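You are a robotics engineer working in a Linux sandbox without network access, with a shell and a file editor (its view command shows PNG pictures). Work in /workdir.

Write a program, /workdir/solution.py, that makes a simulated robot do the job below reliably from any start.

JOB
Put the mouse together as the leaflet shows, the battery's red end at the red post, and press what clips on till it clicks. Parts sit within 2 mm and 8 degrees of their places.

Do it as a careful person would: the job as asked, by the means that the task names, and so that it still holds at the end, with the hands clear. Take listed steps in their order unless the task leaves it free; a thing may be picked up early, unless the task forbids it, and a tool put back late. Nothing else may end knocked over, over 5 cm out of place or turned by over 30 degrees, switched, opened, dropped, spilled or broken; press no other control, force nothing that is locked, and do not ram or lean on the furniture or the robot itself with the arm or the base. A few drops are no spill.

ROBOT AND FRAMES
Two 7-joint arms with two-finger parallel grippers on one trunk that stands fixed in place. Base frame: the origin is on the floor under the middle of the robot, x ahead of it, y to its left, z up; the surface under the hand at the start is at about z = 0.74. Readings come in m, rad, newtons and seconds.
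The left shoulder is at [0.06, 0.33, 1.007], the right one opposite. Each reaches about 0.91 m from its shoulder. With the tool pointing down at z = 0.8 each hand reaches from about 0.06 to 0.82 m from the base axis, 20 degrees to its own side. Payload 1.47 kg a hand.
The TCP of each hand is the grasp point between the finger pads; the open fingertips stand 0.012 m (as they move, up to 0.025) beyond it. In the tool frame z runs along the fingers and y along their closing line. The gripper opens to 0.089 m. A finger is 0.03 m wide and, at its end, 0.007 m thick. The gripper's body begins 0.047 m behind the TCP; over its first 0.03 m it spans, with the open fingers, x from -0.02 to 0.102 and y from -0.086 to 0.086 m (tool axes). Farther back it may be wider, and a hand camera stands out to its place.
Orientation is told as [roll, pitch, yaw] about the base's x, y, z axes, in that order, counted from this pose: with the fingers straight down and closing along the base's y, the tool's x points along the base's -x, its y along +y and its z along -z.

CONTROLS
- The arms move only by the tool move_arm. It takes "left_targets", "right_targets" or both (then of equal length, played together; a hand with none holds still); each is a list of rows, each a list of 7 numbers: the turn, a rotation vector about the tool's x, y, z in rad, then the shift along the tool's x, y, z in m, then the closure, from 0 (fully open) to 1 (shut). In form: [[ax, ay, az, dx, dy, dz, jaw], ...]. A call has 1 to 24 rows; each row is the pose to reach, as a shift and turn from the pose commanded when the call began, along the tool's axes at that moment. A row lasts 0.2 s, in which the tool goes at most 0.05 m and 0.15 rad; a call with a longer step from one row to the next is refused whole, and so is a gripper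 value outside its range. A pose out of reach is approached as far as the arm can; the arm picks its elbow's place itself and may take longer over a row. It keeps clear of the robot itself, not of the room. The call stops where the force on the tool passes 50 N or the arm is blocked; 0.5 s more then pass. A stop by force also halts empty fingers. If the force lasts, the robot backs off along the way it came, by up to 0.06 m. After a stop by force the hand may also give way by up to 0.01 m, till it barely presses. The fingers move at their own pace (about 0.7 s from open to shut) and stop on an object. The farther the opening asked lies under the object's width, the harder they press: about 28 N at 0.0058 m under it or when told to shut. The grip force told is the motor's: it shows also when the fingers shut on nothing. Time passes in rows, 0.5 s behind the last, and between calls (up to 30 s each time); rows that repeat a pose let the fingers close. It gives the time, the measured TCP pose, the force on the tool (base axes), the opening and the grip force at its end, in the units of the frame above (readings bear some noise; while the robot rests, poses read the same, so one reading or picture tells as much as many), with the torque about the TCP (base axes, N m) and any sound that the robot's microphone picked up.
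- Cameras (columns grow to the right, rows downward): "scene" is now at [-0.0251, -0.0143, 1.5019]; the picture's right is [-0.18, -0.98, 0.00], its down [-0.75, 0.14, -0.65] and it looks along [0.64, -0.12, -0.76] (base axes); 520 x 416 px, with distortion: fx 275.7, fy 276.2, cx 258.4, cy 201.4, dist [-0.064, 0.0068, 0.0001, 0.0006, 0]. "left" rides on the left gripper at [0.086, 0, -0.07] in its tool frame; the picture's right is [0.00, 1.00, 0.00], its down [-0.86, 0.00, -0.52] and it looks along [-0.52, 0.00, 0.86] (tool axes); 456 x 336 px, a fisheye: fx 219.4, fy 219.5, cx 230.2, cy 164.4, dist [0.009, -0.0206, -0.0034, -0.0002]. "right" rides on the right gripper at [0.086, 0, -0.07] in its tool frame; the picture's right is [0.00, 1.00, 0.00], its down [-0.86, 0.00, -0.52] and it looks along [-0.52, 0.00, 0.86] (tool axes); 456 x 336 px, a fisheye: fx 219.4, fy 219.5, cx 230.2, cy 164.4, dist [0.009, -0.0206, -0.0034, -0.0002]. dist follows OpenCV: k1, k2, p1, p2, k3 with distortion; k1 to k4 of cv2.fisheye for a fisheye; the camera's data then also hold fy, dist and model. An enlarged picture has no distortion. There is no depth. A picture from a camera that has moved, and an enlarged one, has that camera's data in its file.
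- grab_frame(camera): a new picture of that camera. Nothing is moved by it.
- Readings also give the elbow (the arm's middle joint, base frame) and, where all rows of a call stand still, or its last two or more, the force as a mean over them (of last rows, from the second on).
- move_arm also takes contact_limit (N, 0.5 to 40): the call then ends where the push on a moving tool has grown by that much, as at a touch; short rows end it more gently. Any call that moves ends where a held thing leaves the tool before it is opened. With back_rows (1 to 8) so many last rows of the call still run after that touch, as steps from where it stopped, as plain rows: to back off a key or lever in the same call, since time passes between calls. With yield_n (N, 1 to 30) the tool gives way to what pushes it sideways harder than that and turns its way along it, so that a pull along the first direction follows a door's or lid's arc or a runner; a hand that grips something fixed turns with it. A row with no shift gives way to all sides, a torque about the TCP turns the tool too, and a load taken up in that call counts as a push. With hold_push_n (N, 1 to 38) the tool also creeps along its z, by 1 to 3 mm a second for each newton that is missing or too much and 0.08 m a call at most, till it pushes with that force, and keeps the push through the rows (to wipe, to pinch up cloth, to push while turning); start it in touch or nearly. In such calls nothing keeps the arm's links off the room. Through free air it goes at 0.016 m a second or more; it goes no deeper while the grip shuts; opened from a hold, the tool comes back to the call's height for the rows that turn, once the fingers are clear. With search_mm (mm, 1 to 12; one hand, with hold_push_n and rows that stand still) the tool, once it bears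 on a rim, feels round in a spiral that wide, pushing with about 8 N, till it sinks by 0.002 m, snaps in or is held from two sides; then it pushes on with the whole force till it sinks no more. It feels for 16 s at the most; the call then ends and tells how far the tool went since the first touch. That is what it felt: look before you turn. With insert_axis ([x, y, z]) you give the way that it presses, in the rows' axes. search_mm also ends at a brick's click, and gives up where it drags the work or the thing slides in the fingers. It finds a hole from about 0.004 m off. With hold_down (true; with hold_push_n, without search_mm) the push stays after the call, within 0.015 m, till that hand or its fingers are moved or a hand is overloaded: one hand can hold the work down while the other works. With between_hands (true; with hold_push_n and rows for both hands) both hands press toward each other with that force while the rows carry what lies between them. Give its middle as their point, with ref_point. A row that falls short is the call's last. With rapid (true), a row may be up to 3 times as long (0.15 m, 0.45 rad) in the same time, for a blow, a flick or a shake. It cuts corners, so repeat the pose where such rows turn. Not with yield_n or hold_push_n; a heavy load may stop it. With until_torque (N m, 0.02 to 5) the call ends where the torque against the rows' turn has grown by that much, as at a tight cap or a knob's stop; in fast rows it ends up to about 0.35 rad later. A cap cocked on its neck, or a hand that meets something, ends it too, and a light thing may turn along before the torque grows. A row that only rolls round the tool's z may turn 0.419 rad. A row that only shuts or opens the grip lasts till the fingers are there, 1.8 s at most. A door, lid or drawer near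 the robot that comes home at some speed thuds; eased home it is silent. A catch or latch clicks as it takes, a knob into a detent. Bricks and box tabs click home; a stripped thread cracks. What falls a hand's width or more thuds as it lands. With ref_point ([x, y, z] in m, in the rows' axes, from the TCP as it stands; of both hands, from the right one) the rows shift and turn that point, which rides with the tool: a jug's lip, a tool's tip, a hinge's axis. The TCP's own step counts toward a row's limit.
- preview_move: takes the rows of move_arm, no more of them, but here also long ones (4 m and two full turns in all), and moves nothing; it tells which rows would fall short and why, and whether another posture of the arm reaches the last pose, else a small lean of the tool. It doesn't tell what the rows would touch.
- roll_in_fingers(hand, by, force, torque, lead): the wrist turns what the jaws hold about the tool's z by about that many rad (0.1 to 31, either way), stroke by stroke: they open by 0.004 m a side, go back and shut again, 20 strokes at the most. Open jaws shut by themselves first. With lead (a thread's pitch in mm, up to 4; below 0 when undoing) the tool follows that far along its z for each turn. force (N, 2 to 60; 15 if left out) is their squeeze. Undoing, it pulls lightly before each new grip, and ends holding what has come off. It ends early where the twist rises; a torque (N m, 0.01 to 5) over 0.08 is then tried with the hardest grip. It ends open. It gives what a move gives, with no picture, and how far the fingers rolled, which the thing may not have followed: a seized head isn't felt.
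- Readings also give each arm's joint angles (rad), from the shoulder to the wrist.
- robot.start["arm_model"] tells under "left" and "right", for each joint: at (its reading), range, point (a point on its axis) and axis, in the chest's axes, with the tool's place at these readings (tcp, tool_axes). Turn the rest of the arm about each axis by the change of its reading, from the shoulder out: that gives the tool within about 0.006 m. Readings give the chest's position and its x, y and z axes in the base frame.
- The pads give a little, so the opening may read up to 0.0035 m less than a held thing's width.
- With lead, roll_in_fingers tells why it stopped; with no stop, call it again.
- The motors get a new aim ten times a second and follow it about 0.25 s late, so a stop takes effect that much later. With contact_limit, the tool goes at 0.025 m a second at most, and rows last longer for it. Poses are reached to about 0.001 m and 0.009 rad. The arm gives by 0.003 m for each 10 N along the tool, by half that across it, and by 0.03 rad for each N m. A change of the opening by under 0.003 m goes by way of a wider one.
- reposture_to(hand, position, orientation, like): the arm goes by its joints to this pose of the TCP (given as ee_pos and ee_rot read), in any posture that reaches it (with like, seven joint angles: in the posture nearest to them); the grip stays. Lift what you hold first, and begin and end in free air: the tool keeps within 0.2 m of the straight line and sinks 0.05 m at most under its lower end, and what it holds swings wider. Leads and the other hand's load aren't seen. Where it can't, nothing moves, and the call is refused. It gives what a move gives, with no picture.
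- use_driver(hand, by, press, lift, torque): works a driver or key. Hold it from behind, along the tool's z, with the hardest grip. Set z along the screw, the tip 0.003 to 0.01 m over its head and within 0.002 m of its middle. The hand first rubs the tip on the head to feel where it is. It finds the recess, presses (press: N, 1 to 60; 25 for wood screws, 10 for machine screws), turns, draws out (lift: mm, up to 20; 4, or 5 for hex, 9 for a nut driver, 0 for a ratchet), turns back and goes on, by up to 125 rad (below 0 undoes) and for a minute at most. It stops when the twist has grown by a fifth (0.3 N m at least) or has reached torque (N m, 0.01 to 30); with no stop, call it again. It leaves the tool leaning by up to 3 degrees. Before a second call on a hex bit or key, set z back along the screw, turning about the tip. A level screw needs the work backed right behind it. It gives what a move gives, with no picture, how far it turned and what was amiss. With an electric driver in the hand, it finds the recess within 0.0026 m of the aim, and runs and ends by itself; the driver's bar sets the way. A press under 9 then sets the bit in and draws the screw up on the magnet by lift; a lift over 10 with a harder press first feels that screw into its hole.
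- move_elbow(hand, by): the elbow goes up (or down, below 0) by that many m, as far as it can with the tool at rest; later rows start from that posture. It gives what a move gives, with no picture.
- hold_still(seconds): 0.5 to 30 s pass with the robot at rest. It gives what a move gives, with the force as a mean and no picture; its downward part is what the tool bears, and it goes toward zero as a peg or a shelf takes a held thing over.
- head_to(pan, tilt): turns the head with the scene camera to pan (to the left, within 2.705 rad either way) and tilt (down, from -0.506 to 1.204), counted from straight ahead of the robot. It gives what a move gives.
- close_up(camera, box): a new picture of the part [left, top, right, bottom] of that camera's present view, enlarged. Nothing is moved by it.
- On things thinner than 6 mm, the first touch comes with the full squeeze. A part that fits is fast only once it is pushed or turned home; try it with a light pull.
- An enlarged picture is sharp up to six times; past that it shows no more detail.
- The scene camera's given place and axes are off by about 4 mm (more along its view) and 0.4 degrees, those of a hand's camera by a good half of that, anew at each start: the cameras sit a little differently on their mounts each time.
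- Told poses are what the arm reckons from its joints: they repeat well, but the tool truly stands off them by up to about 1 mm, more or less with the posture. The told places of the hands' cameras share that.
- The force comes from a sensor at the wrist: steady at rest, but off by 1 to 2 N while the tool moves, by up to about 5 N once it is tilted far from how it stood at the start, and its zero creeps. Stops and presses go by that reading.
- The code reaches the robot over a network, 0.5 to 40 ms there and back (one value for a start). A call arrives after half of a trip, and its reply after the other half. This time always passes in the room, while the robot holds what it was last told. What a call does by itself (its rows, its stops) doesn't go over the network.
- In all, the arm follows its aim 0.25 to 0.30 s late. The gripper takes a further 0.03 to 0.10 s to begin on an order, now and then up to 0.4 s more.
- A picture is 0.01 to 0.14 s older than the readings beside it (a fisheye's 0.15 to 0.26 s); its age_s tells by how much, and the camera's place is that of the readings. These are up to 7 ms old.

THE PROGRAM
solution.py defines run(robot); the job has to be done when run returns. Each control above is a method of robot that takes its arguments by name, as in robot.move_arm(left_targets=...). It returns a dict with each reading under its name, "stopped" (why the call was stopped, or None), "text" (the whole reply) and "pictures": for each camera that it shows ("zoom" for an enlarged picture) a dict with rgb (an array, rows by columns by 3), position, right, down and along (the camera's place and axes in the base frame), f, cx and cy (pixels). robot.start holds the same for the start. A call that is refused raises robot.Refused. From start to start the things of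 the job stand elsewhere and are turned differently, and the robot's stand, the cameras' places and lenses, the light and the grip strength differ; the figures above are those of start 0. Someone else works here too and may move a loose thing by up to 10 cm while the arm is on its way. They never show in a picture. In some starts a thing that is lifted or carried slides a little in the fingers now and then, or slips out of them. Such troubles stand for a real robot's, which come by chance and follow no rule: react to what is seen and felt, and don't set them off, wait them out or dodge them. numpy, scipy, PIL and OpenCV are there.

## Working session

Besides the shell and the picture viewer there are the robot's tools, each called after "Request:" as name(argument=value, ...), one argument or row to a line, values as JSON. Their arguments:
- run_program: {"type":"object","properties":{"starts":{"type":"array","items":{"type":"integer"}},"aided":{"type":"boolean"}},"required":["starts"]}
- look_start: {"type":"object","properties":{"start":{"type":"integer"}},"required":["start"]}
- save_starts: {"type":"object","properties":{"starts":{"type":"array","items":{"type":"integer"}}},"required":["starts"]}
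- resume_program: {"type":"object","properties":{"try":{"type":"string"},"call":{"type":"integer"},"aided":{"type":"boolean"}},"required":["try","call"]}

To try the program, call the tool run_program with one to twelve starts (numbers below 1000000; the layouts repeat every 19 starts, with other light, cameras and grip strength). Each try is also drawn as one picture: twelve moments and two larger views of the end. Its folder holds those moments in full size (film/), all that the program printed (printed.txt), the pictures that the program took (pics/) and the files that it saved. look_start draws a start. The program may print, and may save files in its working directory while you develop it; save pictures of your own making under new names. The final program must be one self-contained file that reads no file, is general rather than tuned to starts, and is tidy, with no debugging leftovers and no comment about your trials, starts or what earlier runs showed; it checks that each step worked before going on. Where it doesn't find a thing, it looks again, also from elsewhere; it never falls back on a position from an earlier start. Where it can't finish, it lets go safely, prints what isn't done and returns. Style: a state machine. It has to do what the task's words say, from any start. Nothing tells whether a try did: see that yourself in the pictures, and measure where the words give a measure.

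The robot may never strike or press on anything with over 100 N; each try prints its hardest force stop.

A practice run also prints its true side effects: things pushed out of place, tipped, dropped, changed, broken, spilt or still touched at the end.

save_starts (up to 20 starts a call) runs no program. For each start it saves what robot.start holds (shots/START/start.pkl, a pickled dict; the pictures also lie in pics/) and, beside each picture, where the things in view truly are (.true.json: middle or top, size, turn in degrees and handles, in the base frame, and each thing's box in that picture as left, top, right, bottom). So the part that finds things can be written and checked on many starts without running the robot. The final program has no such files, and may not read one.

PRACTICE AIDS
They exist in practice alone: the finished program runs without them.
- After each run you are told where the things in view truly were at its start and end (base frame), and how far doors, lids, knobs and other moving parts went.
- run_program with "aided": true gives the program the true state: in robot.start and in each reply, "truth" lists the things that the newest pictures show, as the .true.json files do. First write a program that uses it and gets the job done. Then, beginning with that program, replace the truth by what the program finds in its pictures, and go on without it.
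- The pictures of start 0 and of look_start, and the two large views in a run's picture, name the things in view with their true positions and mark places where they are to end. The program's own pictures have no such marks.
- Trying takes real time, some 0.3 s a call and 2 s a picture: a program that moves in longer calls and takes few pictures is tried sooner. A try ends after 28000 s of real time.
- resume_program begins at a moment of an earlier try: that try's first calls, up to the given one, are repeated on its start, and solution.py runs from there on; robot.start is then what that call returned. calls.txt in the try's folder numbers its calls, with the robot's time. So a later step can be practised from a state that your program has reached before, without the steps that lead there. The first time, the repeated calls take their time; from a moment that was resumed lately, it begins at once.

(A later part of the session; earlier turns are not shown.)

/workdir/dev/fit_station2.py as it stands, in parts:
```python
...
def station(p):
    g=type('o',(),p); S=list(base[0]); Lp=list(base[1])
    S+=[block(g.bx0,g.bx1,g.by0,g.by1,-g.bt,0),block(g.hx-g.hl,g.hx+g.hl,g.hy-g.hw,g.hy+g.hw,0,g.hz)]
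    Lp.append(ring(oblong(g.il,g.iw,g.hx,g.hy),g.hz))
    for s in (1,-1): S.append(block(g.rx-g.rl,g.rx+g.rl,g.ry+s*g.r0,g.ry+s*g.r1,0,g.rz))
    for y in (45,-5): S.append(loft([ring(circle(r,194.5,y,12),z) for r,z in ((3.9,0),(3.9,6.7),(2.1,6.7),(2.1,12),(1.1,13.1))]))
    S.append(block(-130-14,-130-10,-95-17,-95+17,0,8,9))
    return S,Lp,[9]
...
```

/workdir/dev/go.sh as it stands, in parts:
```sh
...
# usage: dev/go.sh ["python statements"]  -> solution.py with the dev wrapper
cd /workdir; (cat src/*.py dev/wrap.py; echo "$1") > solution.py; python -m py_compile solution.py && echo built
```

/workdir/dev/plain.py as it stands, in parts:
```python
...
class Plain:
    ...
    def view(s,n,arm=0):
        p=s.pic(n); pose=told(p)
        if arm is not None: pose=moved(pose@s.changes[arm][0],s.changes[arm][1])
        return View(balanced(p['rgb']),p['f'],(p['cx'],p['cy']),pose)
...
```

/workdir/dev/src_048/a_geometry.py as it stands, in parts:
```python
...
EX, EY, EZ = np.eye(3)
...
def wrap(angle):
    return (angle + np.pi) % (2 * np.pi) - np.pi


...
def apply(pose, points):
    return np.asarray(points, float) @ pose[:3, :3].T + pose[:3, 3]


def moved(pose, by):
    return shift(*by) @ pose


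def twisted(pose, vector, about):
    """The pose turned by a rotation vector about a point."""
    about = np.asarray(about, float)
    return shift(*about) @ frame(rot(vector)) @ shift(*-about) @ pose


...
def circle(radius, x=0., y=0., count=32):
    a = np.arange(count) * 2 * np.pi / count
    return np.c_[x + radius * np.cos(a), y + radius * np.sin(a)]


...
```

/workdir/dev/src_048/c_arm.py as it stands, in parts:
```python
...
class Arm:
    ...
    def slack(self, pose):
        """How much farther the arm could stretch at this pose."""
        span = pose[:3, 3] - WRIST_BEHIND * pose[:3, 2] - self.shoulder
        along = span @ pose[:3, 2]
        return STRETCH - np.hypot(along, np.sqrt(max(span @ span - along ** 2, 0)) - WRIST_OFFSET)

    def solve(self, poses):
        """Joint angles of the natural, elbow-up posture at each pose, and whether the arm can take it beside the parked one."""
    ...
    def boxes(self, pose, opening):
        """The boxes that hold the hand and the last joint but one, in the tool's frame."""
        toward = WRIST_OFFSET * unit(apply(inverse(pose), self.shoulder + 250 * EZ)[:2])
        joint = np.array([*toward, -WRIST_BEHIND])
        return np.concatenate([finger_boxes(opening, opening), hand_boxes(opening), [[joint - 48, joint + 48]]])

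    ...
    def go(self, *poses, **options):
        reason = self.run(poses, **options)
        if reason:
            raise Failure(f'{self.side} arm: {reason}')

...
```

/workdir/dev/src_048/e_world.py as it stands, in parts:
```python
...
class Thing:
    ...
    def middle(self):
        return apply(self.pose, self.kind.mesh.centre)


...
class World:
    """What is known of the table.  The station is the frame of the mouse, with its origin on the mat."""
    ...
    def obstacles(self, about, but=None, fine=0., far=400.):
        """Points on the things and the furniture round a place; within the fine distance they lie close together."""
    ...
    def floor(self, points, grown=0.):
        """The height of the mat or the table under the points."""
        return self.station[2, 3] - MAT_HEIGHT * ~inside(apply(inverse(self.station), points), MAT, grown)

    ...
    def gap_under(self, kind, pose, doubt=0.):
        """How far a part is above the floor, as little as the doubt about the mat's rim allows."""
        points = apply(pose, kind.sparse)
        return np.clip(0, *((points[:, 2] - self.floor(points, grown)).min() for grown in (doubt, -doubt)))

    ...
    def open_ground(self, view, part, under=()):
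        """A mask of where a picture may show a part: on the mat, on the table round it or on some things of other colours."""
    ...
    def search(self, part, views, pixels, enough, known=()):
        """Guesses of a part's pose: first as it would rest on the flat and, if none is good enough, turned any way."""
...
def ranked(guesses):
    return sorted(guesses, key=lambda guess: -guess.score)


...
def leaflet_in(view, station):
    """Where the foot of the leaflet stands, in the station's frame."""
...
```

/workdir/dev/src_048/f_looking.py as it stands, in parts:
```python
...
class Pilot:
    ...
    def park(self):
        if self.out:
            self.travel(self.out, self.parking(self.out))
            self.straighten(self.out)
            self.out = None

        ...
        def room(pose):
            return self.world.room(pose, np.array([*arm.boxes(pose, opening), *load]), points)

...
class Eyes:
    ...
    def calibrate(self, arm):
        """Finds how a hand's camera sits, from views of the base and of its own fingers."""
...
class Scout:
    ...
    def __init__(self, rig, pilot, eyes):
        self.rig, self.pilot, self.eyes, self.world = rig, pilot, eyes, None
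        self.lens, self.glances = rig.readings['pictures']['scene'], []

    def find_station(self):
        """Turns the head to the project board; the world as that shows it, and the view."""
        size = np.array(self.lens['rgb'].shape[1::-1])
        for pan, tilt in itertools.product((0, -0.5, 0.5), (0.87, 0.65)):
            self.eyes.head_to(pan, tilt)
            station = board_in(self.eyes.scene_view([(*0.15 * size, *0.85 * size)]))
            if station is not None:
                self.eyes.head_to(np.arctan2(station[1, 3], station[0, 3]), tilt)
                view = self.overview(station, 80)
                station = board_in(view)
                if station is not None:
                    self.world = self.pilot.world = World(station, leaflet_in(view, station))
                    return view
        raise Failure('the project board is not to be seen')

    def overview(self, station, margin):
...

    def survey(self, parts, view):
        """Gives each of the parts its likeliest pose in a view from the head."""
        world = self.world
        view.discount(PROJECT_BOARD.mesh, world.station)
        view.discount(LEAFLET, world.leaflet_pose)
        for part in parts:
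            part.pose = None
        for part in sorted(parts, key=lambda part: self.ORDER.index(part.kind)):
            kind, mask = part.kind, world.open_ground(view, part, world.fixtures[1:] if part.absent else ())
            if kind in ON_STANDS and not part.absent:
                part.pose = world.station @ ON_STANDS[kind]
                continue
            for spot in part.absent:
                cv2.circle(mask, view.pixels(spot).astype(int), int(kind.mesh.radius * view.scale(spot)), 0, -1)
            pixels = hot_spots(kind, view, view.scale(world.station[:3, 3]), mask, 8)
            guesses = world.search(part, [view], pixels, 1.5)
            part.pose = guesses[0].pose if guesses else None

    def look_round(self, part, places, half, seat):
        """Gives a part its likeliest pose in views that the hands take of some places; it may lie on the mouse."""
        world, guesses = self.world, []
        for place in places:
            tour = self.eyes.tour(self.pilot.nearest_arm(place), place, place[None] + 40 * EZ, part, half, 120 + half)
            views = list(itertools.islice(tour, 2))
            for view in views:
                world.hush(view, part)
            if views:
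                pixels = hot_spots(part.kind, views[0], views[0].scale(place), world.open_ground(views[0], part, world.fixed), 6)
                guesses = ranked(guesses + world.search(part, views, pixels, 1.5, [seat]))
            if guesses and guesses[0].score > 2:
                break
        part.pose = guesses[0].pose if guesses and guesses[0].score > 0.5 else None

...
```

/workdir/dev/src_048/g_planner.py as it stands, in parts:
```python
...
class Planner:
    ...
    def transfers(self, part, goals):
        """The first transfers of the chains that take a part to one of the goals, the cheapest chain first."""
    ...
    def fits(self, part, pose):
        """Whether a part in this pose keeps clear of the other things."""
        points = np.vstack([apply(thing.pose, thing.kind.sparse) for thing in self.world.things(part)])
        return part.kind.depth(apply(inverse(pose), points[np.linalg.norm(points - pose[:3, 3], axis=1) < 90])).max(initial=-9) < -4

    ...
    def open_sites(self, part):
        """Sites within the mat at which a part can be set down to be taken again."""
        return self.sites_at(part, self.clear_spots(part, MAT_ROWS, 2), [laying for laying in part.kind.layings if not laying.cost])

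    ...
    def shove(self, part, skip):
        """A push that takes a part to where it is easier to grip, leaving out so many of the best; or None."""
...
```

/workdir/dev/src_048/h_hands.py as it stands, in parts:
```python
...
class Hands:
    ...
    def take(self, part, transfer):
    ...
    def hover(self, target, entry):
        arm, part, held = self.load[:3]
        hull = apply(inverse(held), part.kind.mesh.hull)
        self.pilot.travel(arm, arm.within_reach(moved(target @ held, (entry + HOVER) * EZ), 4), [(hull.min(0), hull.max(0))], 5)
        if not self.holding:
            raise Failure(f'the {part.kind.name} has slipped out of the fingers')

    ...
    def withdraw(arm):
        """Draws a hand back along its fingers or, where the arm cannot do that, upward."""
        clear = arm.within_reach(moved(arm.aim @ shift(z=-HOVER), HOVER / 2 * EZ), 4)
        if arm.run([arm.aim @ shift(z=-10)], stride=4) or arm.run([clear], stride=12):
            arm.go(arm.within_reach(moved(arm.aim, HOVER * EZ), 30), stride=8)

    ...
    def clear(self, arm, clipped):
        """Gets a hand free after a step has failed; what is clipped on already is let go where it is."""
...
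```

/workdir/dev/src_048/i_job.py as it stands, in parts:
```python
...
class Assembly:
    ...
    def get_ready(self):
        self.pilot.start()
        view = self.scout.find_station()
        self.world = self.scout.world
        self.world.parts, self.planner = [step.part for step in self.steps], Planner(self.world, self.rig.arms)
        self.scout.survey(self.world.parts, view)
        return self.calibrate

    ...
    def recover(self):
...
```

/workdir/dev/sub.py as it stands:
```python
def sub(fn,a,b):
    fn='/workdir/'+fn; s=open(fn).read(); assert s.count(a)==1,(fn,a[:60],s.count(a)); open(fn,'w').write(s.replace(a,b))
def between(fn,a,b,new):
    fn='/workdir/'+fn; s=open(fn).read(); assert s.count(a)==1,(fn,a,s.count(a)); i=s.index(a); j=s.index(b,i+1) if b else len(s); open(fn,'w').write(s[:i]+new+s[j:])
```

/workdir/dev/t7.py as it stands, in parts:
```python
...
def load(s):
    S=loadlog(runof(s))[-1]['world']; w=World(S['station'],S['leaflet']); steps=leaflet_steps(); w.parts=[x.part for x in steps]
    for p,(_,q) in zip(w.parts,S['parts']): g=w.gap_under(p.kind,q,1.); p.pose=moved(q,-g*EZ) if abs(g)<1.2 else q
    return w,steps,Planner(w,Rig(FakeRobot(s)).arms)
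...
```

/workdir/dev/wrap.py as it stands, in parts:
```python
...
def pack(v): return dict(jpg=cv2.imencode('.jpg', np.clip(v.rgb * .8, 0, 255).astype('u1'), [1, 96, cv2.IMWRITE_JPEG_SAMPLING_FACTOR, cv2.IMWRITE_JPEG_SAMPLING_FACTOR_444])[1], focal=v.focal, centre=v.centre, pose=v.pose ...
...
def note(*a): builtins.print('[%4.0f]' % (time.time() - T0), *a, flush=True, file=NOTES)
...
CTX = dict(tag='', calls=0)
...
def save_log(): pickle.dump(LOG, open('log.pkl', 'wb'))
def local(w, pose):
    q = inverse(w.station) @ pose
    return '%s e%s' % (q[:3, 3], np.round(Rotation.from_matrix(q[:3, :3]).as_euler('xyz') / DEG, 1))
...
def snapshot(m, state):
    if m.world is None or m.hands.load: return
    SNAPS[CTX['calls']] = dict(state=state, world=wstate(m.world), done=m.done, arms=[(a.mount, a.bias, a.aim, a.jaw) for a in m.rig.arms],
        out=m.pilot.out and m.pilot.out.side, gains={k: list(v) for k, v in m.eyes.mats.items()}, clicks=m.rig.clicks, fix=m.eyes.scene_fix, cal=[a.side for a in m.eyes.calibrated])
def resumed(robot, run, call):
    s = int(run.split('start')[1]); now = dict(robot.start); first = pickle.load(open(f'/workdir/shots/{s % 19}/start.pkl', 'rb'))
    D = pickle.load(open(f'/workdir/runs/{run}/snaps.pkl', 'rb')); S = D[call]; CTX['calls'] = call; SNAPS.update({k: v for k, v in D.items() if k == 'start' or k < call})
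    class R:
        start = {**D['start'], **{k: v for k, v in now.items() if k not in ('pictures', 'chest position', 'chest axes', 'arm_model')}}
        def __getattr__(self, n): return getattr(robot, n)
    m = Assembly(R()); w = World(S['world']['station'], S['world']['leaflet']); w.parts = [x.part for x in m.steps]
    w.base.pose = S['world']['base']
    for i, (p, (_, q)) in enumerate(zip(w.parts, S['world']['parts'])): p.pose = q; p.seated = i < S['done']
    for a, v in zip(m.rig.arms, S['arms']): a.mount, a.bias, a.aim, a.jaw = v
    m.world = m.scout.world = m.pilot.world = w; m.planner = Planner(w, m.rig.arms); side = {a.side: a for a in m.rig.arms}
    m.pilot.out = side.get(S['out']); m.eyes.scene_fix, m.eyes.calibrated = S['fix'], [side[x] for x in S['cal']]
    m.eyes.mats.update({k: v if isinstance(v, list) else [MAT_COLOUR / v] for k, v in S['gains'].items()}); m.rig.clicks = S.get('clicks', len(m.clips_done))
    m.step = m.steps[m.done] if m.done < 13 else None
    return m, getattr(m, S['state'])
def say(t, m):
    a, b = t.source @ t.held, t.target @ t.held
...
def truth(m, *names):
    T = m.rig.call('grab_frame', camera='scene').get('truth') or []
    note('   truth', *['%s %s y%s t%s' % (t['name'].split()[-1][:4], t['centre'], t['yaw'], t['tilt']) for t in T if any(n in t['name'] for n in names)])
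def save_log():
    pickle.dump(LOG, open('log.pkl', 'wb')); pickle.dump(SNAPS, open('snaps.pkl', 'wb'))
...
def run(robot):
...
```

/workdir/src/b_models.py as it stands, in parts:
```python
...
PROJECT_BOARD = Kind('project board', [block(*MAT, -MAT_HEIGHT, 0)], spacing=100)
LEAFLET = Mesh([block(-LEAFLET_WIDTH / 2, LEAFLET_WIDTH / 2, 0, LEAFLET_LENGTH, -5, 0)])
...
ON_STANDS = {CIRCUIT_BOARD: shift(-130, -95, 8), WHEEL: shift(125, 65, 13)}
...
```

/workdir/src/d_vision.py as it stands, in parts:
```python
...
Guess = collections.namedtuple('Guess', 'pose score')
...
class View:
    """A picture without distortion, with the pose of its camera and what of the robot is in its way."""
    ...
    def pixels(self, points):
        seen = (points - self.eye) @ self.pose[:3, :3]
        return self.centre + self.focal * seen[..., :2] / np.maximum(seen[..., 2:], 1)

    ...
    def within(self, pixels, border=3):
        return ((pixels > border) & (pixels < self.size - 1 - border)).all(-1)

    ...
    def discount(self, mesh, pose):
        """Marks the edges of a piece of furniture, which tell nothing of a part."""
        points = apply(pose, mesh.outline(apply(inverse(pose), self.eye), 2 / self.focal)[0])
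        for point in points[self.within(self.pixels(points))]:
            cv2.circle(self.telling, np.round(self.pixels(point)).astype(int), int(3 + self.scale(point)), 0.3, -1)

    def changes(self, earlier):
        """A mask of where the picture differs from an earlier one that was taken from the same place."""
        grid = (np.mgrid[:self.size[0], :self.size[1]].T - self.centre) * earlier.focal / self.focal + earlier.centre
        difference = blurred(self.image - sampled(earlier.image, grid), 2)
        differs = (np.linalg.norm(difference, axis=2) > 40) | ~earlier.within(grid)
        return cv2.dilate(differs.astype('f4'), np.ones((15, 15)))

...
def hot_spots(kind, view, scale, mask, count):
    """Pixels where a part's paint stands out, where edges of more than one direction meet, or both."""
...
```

View /workdir/pics/m.png

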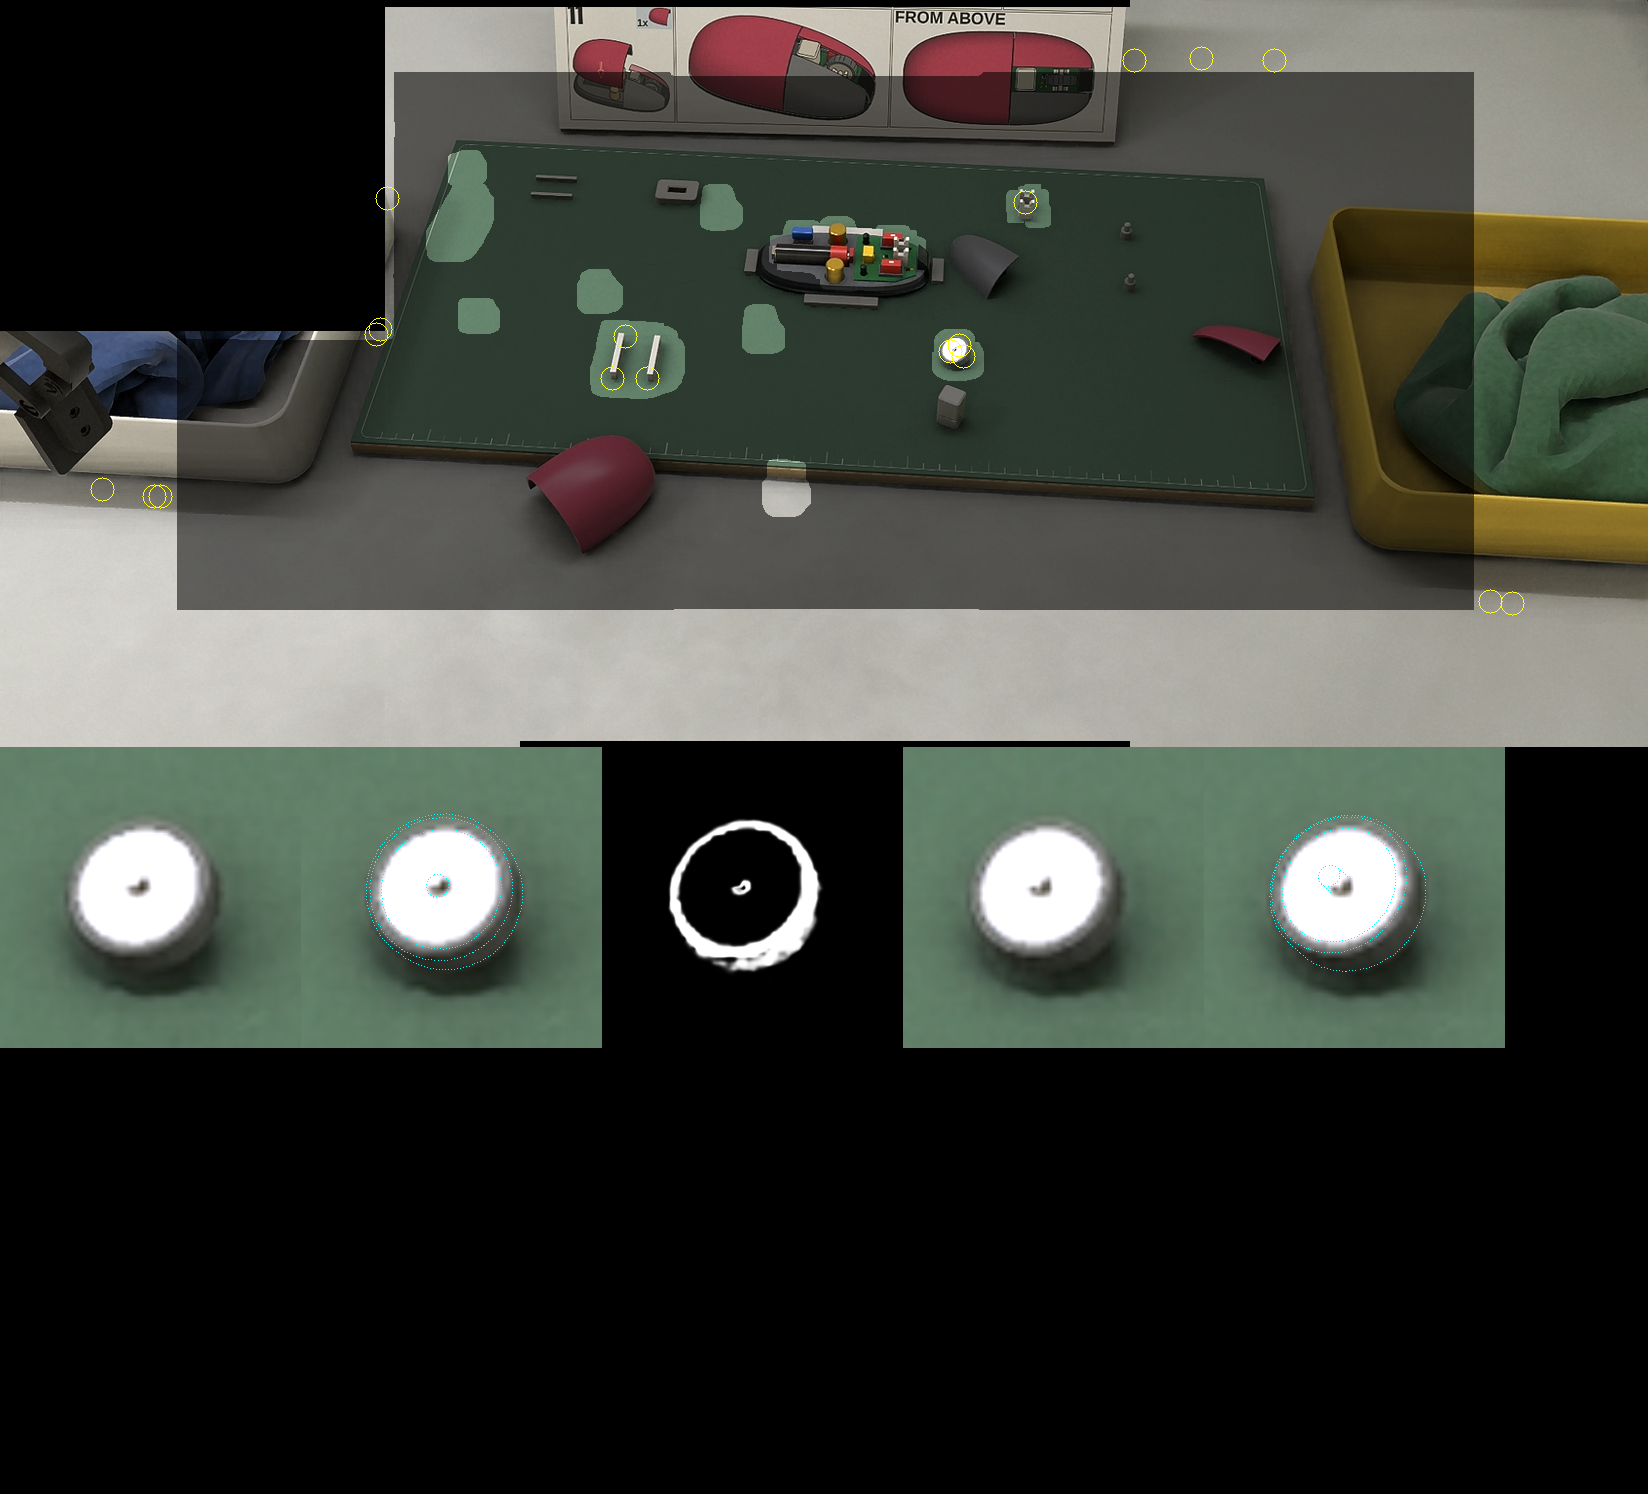

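```bash
cd /workdir && python - <<'E'
exec(open('/workdir/dev/sub.py').read())
sub('src/d_vision.py',"differs = (np.linalg.norm(difference, axis=2) > 40) | ~earlier.within(grid)","differs = (np.linalg.norm(difference, axis=2) > 40) & earlier.within(grid, 8)")
sub('src/f_looking.py',"self.lens, self.glances = rig.readings['pictures']['scene'], []","self.lens, self.first_view, self.glances = rig.readings['pictures']['scene'], None, []")
sub('src/f_looking.py','''        """Turns the head to the project board; the world as that shows it, and the view."""''','''        """Turns the head to the project board, and sets up the world as that shows it."""''')
sub('src/f_looking.py','''                    self.world = self.pilot.world = World(station, leaflet_in(view, station))
                    return view
''','''                    self.world = self.pilot.world = World(station, leaflet_in(view, station))
                    self.first_view = view
                    return
''')
between('src/f_looking.py','    def survey(self, parts, view):','    def look_round(','''    def survey(self, parts, view):
        """Gives each of the parts its likeliest pose in a view from the head; a thing that has newly come to lie there counts more."""
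        world, scale, changes = self.world, view.scale(self.world.station[:3, 3]), view.changes(self.first_view)
        view.discount(PROJECT_BOARD.mesh, world.station)
        view.discount(LEAFLET, world.leaflet_pose)
        for part in parts:
            part.pose = None
        for part in sorted(parts, key=lambda part: self.ORDER.index(part.kind)):
            kind, guesses = part.kind, []
            if kind in ON_STANDS and not part.absent:
                part.pose = world.station @ ON_STANDS[kind]
                continue
            for mask, bonus in ((world.open_ground(view, part, world.fixtures[1:] if part.absent else ()), 0),
                                (world.open_ground(view, part) * changes, 2 * bool(part.absent))):
                for spot in part.absent:
                    cv2.circle(mask, view.pixels(spot).astype(int), int(kind.mesh.radius * view.scale(spot)), 0, -1)
                found = world.search(part, [view], hot_spots(kind, view, scale, mask, 8), 1.5)
                guesses += [Guess(guess.pose, guess.score + bonus) for guess in found]
            part.pose = ranked(guesses)[0].pose if guesses else None

''')
sub('src/i_job.py','''        view = self.scout.find_station()
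''','''        self.scout.find_station()
''')
sub('src/i_job.py',"self.scout.survey(self.world.parts, view)","self.scout.survey(self.world.parts, self.scout.first_view)")
E
cat dev/t2.py; sed -n 1,80p src/a_geometry.py
```

```text
exec(open('/workdir/dev/lib.py').read())
KINDS=[CIRCUIT_BOARD,WHEEL,PALM_SHELL,BATTERY,PINK_COVER,GREY_COVER,RECEIVER,LENS,WEIGHT,WEIGHT,SWITCH,SWITCH,BUTTON]
NAMES={'circuit board':'mouse circuit board','scroll wheel':'grey scroll wheel','palm shell':'pink palm shell','battery':'mouse battery','pink cover':'pink button cover','grey cover':'grey button cover','receiver':'blue receiver','lens':'yellow lens','weight':'brass weight','microswitch':'red microswitch','speed button':'white speed button'}
ims=[]
for s in map(int,sys.argv[1:]):
    t=time.time(); L=loadlog(f'01[23]_start{s}'); v=mosaic([l['pic'] for l in L[1:]])
    T={(x['name'],tuple(x['centre'])):x for l in L for x in l['truth']}
    st=board_in(v); lf=leaflet_in(v,st); true=shift(*(L[0]['base']*1000),751.3)@turn(EZ,-np.pi/2)
    v.pose=true@inverse(st)@v.pose; w=World(true,lf); w.parts=[Thing(k) for k in KINDS]; out=[]; v.discount(PROJECT_BOARD.mesh,true); v.discount(LEAFLET,true@lf@LEAFLET_LEAN)
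    for part in w.parts:
        k=part.kind
        if k in ON_STANDS: gs=[w.refined(k,true@ON_STANDS[k],[v],w.screens(part))]
        else:
            px=hot_spots(k,v,v.scale(true[:3,3]),w.open_ground(v,part),8)
            gs=w.guesses(part,[v],px,k.downs)
            if gs[0].score<1.5: gs=sorted(gs+w.guesses(part,[v],px,all_round(70),keep=16),key=lambda g:-g.score)
            if gs[0].score<2.5: gs=w.polished(part,[v],gs)
        g=gs[0]; part.pose=g.pose
        tr=[np.array(x['centre'])*1000-part.middle for x in T.values() if x['name']==NAMES[k.name]]
        e=min([np.linalg.norm(d[:2]) for d in tr]) if tr else -1
        far=[h.score for h in gs if k.apart(h.pose,g.pose)[0]>k.mesh.radius]
        (e>6 or g.score<1.5) and out.append('%s%s %.0f %.1f/%.1f'%('!!' if e>7 else '',k.name[:4],e,g.score,far[0] if far else -9))
    print(s,'%.0fs'%(time.time()-t),' | '.join(out),flush=True)
    ims.append(draw(v,[(p.kind.mesh,p.pose) for p in w.parts]))
show(ims[:2])
"""Assembles the wireless mouse of the leaflet with two arms.

Every part is found with the hand cameras by fitting its shape to the edges of
several enlarged pictures.  A planner picks a grip that clears the neighbours
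both where the part lies and where it belongs; a part that lies the wrong way up
or out of reach is set down and taken again first.  A state machine runs the
steps, and each step is checked before the next begins.

Lengths are in millimetres, except in the calls to the robot.
"""
import collections
import functools
import itertools

import cv2
import numpy as np
from scipy.interpolate import CubicSpline
from scipy.ndimage import minimum_filter1d
from scipy.spatial import ConvexHull, cKDTree
from scipy.spatial.transform import Rotation

# ---------------------------------------------------------------- geometry

DEG = np.pi / 180
EX, EY, EZ = np.eye(3)


def unit(v):
    v = np.asarray(v, float)
    return v / np.maximum(np.linalg.norm(v, axis=-1, keepdims=True), 1e-12)


def wrap(angle):
    return (angle + np.pi) % (2 * np.pi) - np.pi


def rot(vector):
    return cv2.Rodrigues(np.asarray(vector, float))[0]


def rotvec(matrix):
    return Rotation.from_matrix(matrix[:3, :3]).as_rotvec()


def angle_of(matrix):
    return np.arccos(np.clip((np.trace(matrix[:3, :3]) - 1) / 2, -1, 1))


def frame(rotation=None, origin=(0, 0, 0)):
    pose = np.eye(4)
    if rotation is not None:
        pose[:3, :3] = rotation
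    pose[:3, 3] = origin
    return pose


def shift(x=0., y=0., z=0.):
    return frame(None, (x, y, z))


def turn(axis, angle):
    return frame(rot(np.asarray(axis, float) * angle))


def inverse(pose):
    return frame(pose[:3, :3].T, -pose[:3, :3].T @ pose[:3, 3])


def apply(pose, points):
    return np.asarray(points, float) @ pose[:3, :3].T + pose[:3, 3]


def moved(pose, by):
    return shift(*by) @ pose


def twisted(pose, vector, about):
    """The pose turned by a rotation vector about a point."""
    about = np.asarray(about, float)
    return shift(*about) @ frame(rot(vector)) @ shift(*-about) @ pose
```

```bash
cd /workdir && python - <<'E'
exec(open('/workdir/dev/sub.py').read())
sub('src/f_looking.py','''            for mask, bonus in ((world.open_ground(view, part, world.fixtures[1:] if part.absent else ()), 0),
                                (world.open_ground(view, part) * changes, 2 * bool(part.absent))):
''','''            ground = world.open_ground(view, part)
            grounds = [(world.open_ground(view, part, world.fixtures[1:]), 0), (ground * changes, 2)] if part.absent else [(ground, 0)]
            for mask, bonus in grounds:
''')
sub('dev/wrap.py',"clicks=m.rig.clicks, fix=m.eyes.scene_fix,","clicks=m.rig.clicks, fix=m.eyes.scene_fix, first=CTX.setdefault('first', pack(m.scout.first_view)) if 'first' not in CTX else CTX['first'],")
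sub('dev/wrap.py',"    m.step = m.steps[m.done] if m.done < 13 else None\n","    m.step = m.steps[m.done] if m.done < 13 else None\n    if 'first' in S: l = S['first']; m.scout.first_view = View((cv2.imdecode(l['jpg'], 1) / .8).astype('f4'), l['focal'], l['centre'], l['pose'].copy())\n")
E
cat > dev/x_seek.py <<'E'
def experiment(m):
    t0 = time.time(); m.get_ready(); m.calibrate(); w = m.world
    R = np.random.default_rng(int(1e4 * abs(w.station[0, 3] + w.station[1, 3])) % 9999); CTX['tag'] = 'x'
    def seek(part, label):
        state, fails = m.locate, []; m.tally.clear(); t = time.time()
        while state != m.plan and len(fails) < 9:
            try: state = state()
            except Failure as f: fails.append(str(f)[-22:]); state = m.locate
        note('SEEK', label, part.kind.name, 'fails', len(fails), 'searches', m.tally['searches'], local(w, part.pose) if part.pose is not None else None, part.middle.round() if part.pose is not None else '', '%.0fs' % (time.time() - t))
        return state == m.plan
    order = [8, 5, 8, int(R.choice([9, 11, 4])), 8, 5, 8, 5]; dead = set()
    for n, k in enumerate(order):
        if time.time() - t0 > CTX.get('limit', 1150): break
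        if k in dead: continue
        m.step = m.steps[k]; part = m.part
        for attempt in range(3):
            try:
                if (n < 4 and n != 2 or attempt) and not seek(part, 'before'): dead.add(k); break
                T = m.planner.transfers(part, list(m.planner.open_sites(part))[::2])
                if not T: note('NO GRIP', part.kind.name); m.shove(); continue
                t = T[0]; was = part.pose; m.hands.take(part, t); arm = t.arm
                for _ in range(300):
                    spot = apply(w.station, (R.uniform(-280, 280), R.uniform(-235, 60), 0)); spot[2] = w.floor(spot)
                    pose = twisted(was, EZ * R.uniform(-1, 1), apply(was, part.kind.mesh.centre)); pose = moved(pose, (spot - apply(pose, part.kind.mesh.centre)) * [1, 1, 0]); pose = moved(pose, -w.gap_under(part.kind, pose) * EZ)
                    tool = moved(pose, 12 * EZ) @ m.hands.load.held
                    if arm.solve([tool])[1][0] and arm.slack(tool) > 15 and w.room(tool, arm.boxes(tool, 60), w.obstacles(spot)) > 4 and w.fits(part, pose) if False else arm.solve([tool])[1][0] and arm.slack(tool) > 15 and w.room(tool, arm.boxes(tool, 60), w.obstacles(spot)) > 4 and m.planner.fits(part, pose): break
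                m.hands.hover(pose, 0); arm.go(tool, stride=8); arm.jaw = arm.opening + 8; arm.run([arm.aim], rest=3); m.hands.load = None; m.hands.withdraw(arm)
                note('  DROPPED', part.kind.name, local(w, pose)); truth(m, part.kind.name.split()[-1])
                if n < 2: part.pose = was
                else: part.pose = None; part.absent = [apply(was, part.kind.mesh.centre)]
                if not seek(part, 'after'): dead.add(k)
                save_log(); break
            except Failure as f:
                note('failed', part.kind.name, f)
                try: m.recover()
                except Failure as f: note('recover failed', f)
    m.pilot.park()
CTX['do'] = experiment
E
dev/go.sh "$(cat dev/x_seek.py)"; (python dev/t2.py $(seq 0 18) > /tmp/t2.out 2>&1 &)
```

```text
built
```

Request:
run_program(
  starts=[4,21,24,27,33],
  aided=true,
)

```text
start 4: the program ran to its end; ended at 1001 s after 666 calls; force stops 0; side effects: none; picture: runs/049_start4/film.png
truly, at the start (base frame, m): blue receiver middle [0.53, 0.078, 0.748], turned -168.0 degrees; brass weight middle [0.651, 0.103, 0.759], turned -30.0 degrees; mouse circuit board middle [0.622, 0.182, 0.767], turned -90.0 degrees; mouse battery middle [0.74, 0.327, 0.758], turned -9.0 degrees; white speed button middle [0.588, -0.024, 0.763], turned -23.0 degrees; pink button cover middle [0.666, -0.211, 0.761], turned 57.0 degrees; grey button cover middle [0.722, -0.036, 0.761], turned 54.0 degrees; pink palm shell middle [0.518, 0.188, 0.764], turned 133.0 degrees; blue t-shirt middle [0.619, 0.514, 0.773], its own corners (two of the hem, then the upper outer ends) [[0.739, 0.477, 0.746], [0.626, 0.576, 0.746], [0.607, 0.55, 0.745], [0.663, 0.439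, 0.745]], the middle of its top edge [0.555, 0.538, 0.749], 20% lying open; cream basket middle [0.632, 0.52, 0.77], turned -90.0 degrees
truly, at the end (base frame, m): blue receiver middle [0.53, 0.078, 0.748], turned -168.0 degrees; brass weight middle [0.651, 0.103, 0.759], turned -30.0 degrees; mouse circuit board middle [0.585, -0.026, 0.759], turned -3.0 degrees; mouse battery middle [0.74, 0.327, 0.758], turned -9.0 degrees; white speed button middle [0.68, 0.123, 0.763], turned 104.0 degrees; pink button cover middle [0.666, -0.211, 0.761], turned 57.0 degrees; grey button cover middle [0.722, -0.036, 0.761], turned 54.0 degrees; pink palm shell middle [0.518, 0.188, 0.764], turned 133.0 degrees; green t-shirt middle [0.62, -0.422, 0.773], its own corners (two of the hem, then the upper outer ends) [[0.739, -0.459, 0.746], [0.627, -0.36, 0.746], [0.607, -0.386, 0.745], [0.663, -0.497, 0.745]], the middle of its top edge [0.555, -0.398, 0.749], 20% lying open; blue t-shirt middle [0.619, 0.514, 0.773], its own corners (two of the hem, then the upper outer ends) [[0.739, 0.477, 0.746], [0.626, 0.576, 0.746], [0.607, 0.55, 0.745], [0.663, 0.439, 0.745]], the middle of its top edge [0.555, 0.538, 0.749], 20% lying open; yellow basket middle [0.632, -0.416, 0.77], turned -90.0 degrees; cream basket middle [0.632, 0.52, 0.77], turned -90.0 degrees
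0

start 21: the program ran to its end; ended at 991 s after 678 calls; force stops 0; side effects: none; picture: runs/049_start21/film.png
truly, at the start (base frame, m): blue receiver middle [0.635, -0.209, 0.759], turned 41.0 degrees; brass weight middle [0.48, -0.034, 0.746], turned -89.0 degrees; brass weight middle [0.515, 0.014, 0.759], turned 176.0 degrees; mouse circuit board middle [0.572, 0.032, 0.767], turned -90.0 degrees; grey scroll wheel middle [0.732, -0.223, 0.764], turned -90.0 degrees; mouse battery middle [0.775, 0.189, 0.758], turned 34.0 degrees; white speed button middle [0.718, 0.054, 0.763], turned 156.0 degrees; pink button cover middle [0.756, -0.131, 0.761], turned 127.0 degrees; grey button cover middle [0.622, -0.254, 0.761], turned 16.0 degrees; pink palm shell middle [0.744, -0.323, 0.768], turned -132.0 degrees; blue t-shirt middle [0.569, 0.364, 0.773], its own corners (two of the hem, then the upper outer ends) [[0.689, 0.327, 0.746], [0.576, 0.426, 0.746], [0.557, 0.399, 0.745], [0.613, 0.289, 0.745]], the middle of its top edge [0.505, 0.387, 0.749], 20% lying open; cream basket middle [0.582, 0.37, 0.77], turned -90.0 degrees; green project board middle [0.637, -0.098, 0.753], turned -90.0 degrees; black mouse base middle [0.667, -0.098, 0.761], turned -90.0 degrees
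truly, at the end (base frame, m): blue receiver middle [0.635, -0.209, 0.759], turned 41.0 degrees; brass weight middle [0.48, -0.034, 0.746], turned -89.0 degrees; brass weight middle [0.533, 0.084, 0.759], turned 158.0 degrees; mouse circuit board middle [0.695, -0.008, 0.759], turned -118.0 degrees; grey scroll wheel middle [0.564, 0.087, 0.758], turned -87.0 degrees; mouse battery middle [0.775, 0.189, 0.758], turned 35.0 degrees; red microswitch middle [0.515, -0.094, 0.756], turned 124.0 degrees; white speed button middle [0.718, 0.054, 0.763], turned 156.0 degrees; pink button cover middle [0.756, -0.131, 0.761], turned 127.0 degrees; grey button cover middle [0.499, -0.223, 0.756], turned 11.0 degrees; pink palm shell middle [0.744, -0.323, 0.768], turned -132.0 degrees; blue t-shirt middle [0.569, 0.364, 0.773], its own corners (two of the hem, then the upper outer ends) [[0.689, 0.327, 0.746], [0.576, 0.426, 0.746], [0.557, 0.399, 0.745], [0.613, 0.289, 0.745]], the middle of its top edge [0.505, 0.387, 0.749], 20% lying open; cream basket middle [0.582, 0.37, 0.77], turned -90.0 degrees; green t-shirt middle [0.569, -0.572, 0.773], its own corners (two of the hem, then the upper outer ends) [[0.689, -0.609, 0.746], [0.576, -0.51, 0.746], [0.557, -0.537, 0.745], [0.613, -0.647, 0.745]], the middle of its top edge [0.505, -0.549, 0.749], 20% lying open; yellow basket middle [0.582, -0.566, 0.77], turned -90.0 degrees
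0

start 24: the program ran to its end; ended at 100 s after 56 calls; force stops 0; side effects: none; picture: runs/049_start24/film.png
truly, at the start (base frame, m): blue receiver middle [0.608, -0.287, 0.759], turned 97.0 degrees; brass weight middle [0.58, -0.204, 0.759], turned -172.0 degrees; mouse circuit board middle [0.572, -0.018, 0.767], turned -90.0 degrees; mouse battery middle [0.667, 0.07, 0.758], turned -55.0 degrees; white speed button middle [0.463, -0.147, 0.752], turned -136.0 degrees; pink button cover middle [0.58, -0.145, 0.761], turned -31.0 degrees; grey button cover middle [0.733, -0.336, 0.761], turned 130.0 degrees; pink palm shell middle [0.58, -0.407, 0.768], turned -2.0 degrees; blue t-shirt middle [0.569, 0.314, 0.773], its own corners (two of the hem, then the upper outer ends) [[0.689, 0.277, 0.746], [0.576, 0.376, 0.746], [0.557, 0.35, 0.745], [0.613, 0.239, 0.745]], the middle of its top edge [0.505, 0.338, 0.749], 20% lying open; cream basket middle [0.582, 0.32, 0.77], turned -90.0 degrees; green project board middle [0.637, -0.148, 0.753], turned -90.0 degrees; black mouse base middle [0.667, -0.148, 0.761], turned -90.0 degrees
truly, at the end (base frame, m): blue receiver middle [0.608, -0.287, 0.759], turned 97.0 degrees; brass weight middle [0.58, -0.204, 0.759], turned -172.0 degrees; brass weight middle [0.793, -0.061, 0.748], turned 135.0 degrees; yellow lens middle [0.713, 0.022, 0.758], turned -91.0 degrees; mouse circuit board middle [0.572, -0.018, 0.767], turned -90.0 degrees; grey scroll wheel middle [0.732, -0.273, 0.764], turned -90.0 degrees; mouse battery middle [0.667, 0.07, 0.758], turned -55.0 degrees; red microswitch middle [0.499, -0.189, 0.756], turned -68.0 degrees; red microswitch middle [0.642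, -0.009, 0.756], turned 102.0 degrees; white speed button middle [0.463, -0.147, 0.752], turned -136.0 degrees; pink button cover middle [0.58, -0.145, 0.761], turned -31.0 degrees; grey button cover middle [0.733, -0.336, 0.761], turned 130.0 degrees; pink palm shell middle [0.58, -0.407, 0.768], turned -2.0 degrees; black mouse base middle [0.667, -0.148, 0.761], turned -90.0 degrees; green project board middle [0.637, -0.148, 0.753], turned -90.0 degrees; mouse leaflet middle [0.919, -0.156, 0.873], turned -87.0 degrees
       ~~~~~~~~~~~^^
  File "solution.py", line 2534, in g
    try: nxt = f(m)
               ~^^^
  File "solution.py", line 2277, in calibrate
    self.eyes.calibrate(arm)
    ~~~~~~~~~~~~~~~~~~~^^^^^
  File "solution.py", line 1513, in calibrate
    raise Failure(f'the {arm.side} camera does not show the base as expected')
<run_path>.Failure: the right camera does not show the base as expected

0

start 27: the program ran to its end; ended at 1099 s after 699 calls; force stops 0; side effects: none; picture: runs/049_start27/film.png
truly, at the start (base frame, m): blue receiver middle [0.624, 0.153, 0.759], turned -89.0 degrees; brass weight middle [0.739, 0.009, 0.759], turned 105.0 degrees; brass weight middle [0.628, -0.155, 0.759], turned -163.0 degrees; yellow lens middle [0.471, -0.072, 0.745], turned -10.0 degrees; mouse circuit board middle [0.572, 0.082, 0.767], turned -90.0 degrees; grey scroll wheel middle [0.732, -0.173, 0.764], turned -90.0 degrees; mouse battery middle [0.76, 0.185, 0.758], turned -70.0 degrees; red microswitch middle [0.551, -0.085, 0.756], turned 93.0 degrees; red microswitch middle [0.541, 0.168, 0.756], turned 169.0 degrees; white speed button middle [0.574, 0.016, 0.763], turned 109.0 degrees; pink button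 cover middle [0.794, 0.079, 0.755], turned 139.0 degrees; grey button cover middle [0.577, -0.019, 0.761], turned 27.0 degrees; pink palm shell middle [0.48, 0.005, 0.766], turned 161.0 degrees; blue t-shirt middle [0.569, 0.414, 0.773], its own corners (two of the hem, then the upper outer ends) [[0.689, 0.377, 0.746], [0.576, 0.476, 0.746], [0.557, 0.449, 0.745], [0.613, 0.339, 0.745]], the middle of its top edge [0.505, 0.437, 0.749], 20% lying open; cream basket middle [0.582, 0.42, 0.77], turned -90.0 degrees; green project board middle [0.637, -0.048, 0.753], turned -90.0 degrees
truly, at the end (base frame, m): blue receiver middle [0.624, 0.153, 0.759], turned -89.0 degrees; brass weight middle [0.739, 0.009, 0.759], turned 105.0 degrees; brass weight middle [0.628, -0.155, 0.759], turned -164.0 degrees; yellow lens middle [0.468, -0.072, 0.745], turned -10.0 degrees; mouse circuit board middle [0.523, -0.227, 0.759], turned -120.0 degrees; grey scroll wheel middle [0.507, -0.181, 0.761], turned -151.0 degrees; mouse battery middle [0.76, 0.185, 0.758], turned -70.0 degrees; red microswitch middle [0.551, -0.085, 0.756], turned 93.0 degrees; red microswitch middle [0.541, 0.168, 0.756], turned 170.0 degrees; white speed button middle [0.574, 0.016, 0.763], turned 110.0 degrees; pink button cover middle [0.794, 0.079, 0.755], turned 139.0 degrees; grey button cover middle [0.581, -0.019, 0.761], turned 17.0 degrees; pink palm shell middle [0.48, 0.005, 0.766], turned 161.0 degrees; blue t-shirt middle [0.569, 0.414, 0.773], its own corners (two of the hem, then the upper outer ends) [[0.689, 0.377, 0.746], [0.576, 0.476, 0.746], [0.557, 0.449, 0.745], [0.613, 0.339, 0.745]], the middle of its top edge [0.505, 0.437, 0.749], 20% lying open; green t-shirt middle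 [0.569, -0.522, 0.773], its own corners (two of the hem, then the upper outer ends) [[0.689, -0.559, 0.746], [0.576, -0.46, 0.746], [0.557, -0.487, 0.745], [0.613, -0.597, 0.745]], the middle of its top edge [0.505, -0.499, 0.749], 20% lying open; cream basket middle [0.582, 0.42, 0.77], turned -90.0 degrees
0

start 33: the program ran to its end; ended at 916 s after 617 calls; force stops 0; side effects: none; picture: runs/049_start33/film.png
truly, at the start (base frame, m): brass weight middle [0.476, 0.172, 0.748], turned 139.0 degrees; yellow lens middle [0.752, 0.301, 0.758], turned -176.0 degrees; mouse circuit board middle [0.572, 0.132, 0.767], turned -90.0 degrees; grey scroll wheel middle [0.732, -0.123, 0.764], turned -90.0 degrees; mouse battery middle [0.803, 0.161, 0.747], turned 107.0 degrees; red microswitch middle [0.506, 0.091, 0.756], turned -68.0 degrees; white speed button middle [0.678, -0.158, 0.763], turned 25.0 degrees; pink button cover middle [0.478, -0.11, 0.756], turned -170.0 degrees; grey button cover middle [0.774, -0.252, 0.76], turned 36.0 degrees; pink palm shell middle [0.481, -0.01, 0.766], turned -2.0 degrees; green project board middle [0.637, 0.002, 0.753], turned -90.0 degrees; black mouse base middle [0.667, 0.002, 0.761], turned -90.0 degrees; blue t-shirt middle [0.569, 0.464, 0.773], its own corners (two of the hem, then the upper outer ends) [[0.689, 0.427, 0.746], [0.576, 0.526, 0.746], [0.557, 0.5, 0.745], [0.613, 0.389, 0.745]], the middle of its top edge [0.505, 0.488, 0.749], 20% lying open; cream basket middle [0.582, 0.47, 0.77], turned -90.0 degrees
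truly, at the end (base frame, m): mouse circuit board middle [0.575, 0.182, 0.759], turned -160.0 degrees; mouse battery middle [0.803, 0.161, 0.747], turned 107.0 degrees; red microswitch middle [0.506, 0.091, 0.756], turned -68.0 degrees; white speed button middle [0.678, -0.158, 0.763], turned 25.0 degrees; pink button cover middle [0.478, -0.11, 0.756], turned -170.0 degrees; grey button cover middle [0.613, -0.208, 0.764], turned 33.0 degrees; pink palm shell middle [0.481, -0.01, 0.766], turned -2.0 degrees; green t-shirt middle [0.57, -0.472, 0.773], its own corners (two of the hem, then the upper outer ends) [[0.689, -0.509, 0.746], [0.577, -0.41, 0.746], [0.557, -0.436, 0.745], [0.613, -0.547, 0.745]], the middle of its top edge [0.505, -0.448, 0.749], 20% lying open; blue t-shirt middle [0.569, 0.464, 0.773], its own corners (two of the hem, then the upper outer ends) [[0.689, 0.427, 0.746], [0.576, 0.526, 0.746], [0.557, 0.5, 0.745], [0.613, 0.389, 0.745]], the middle of its top edge [0.505, 0.488, 0.749], 20% lying open; yellow basket middle [0.582, -0.466, 0.77], turned -90.0 degrees; cream basket middle [0.582, 0.47, 0.77], turned -90.0 degrees
0
```

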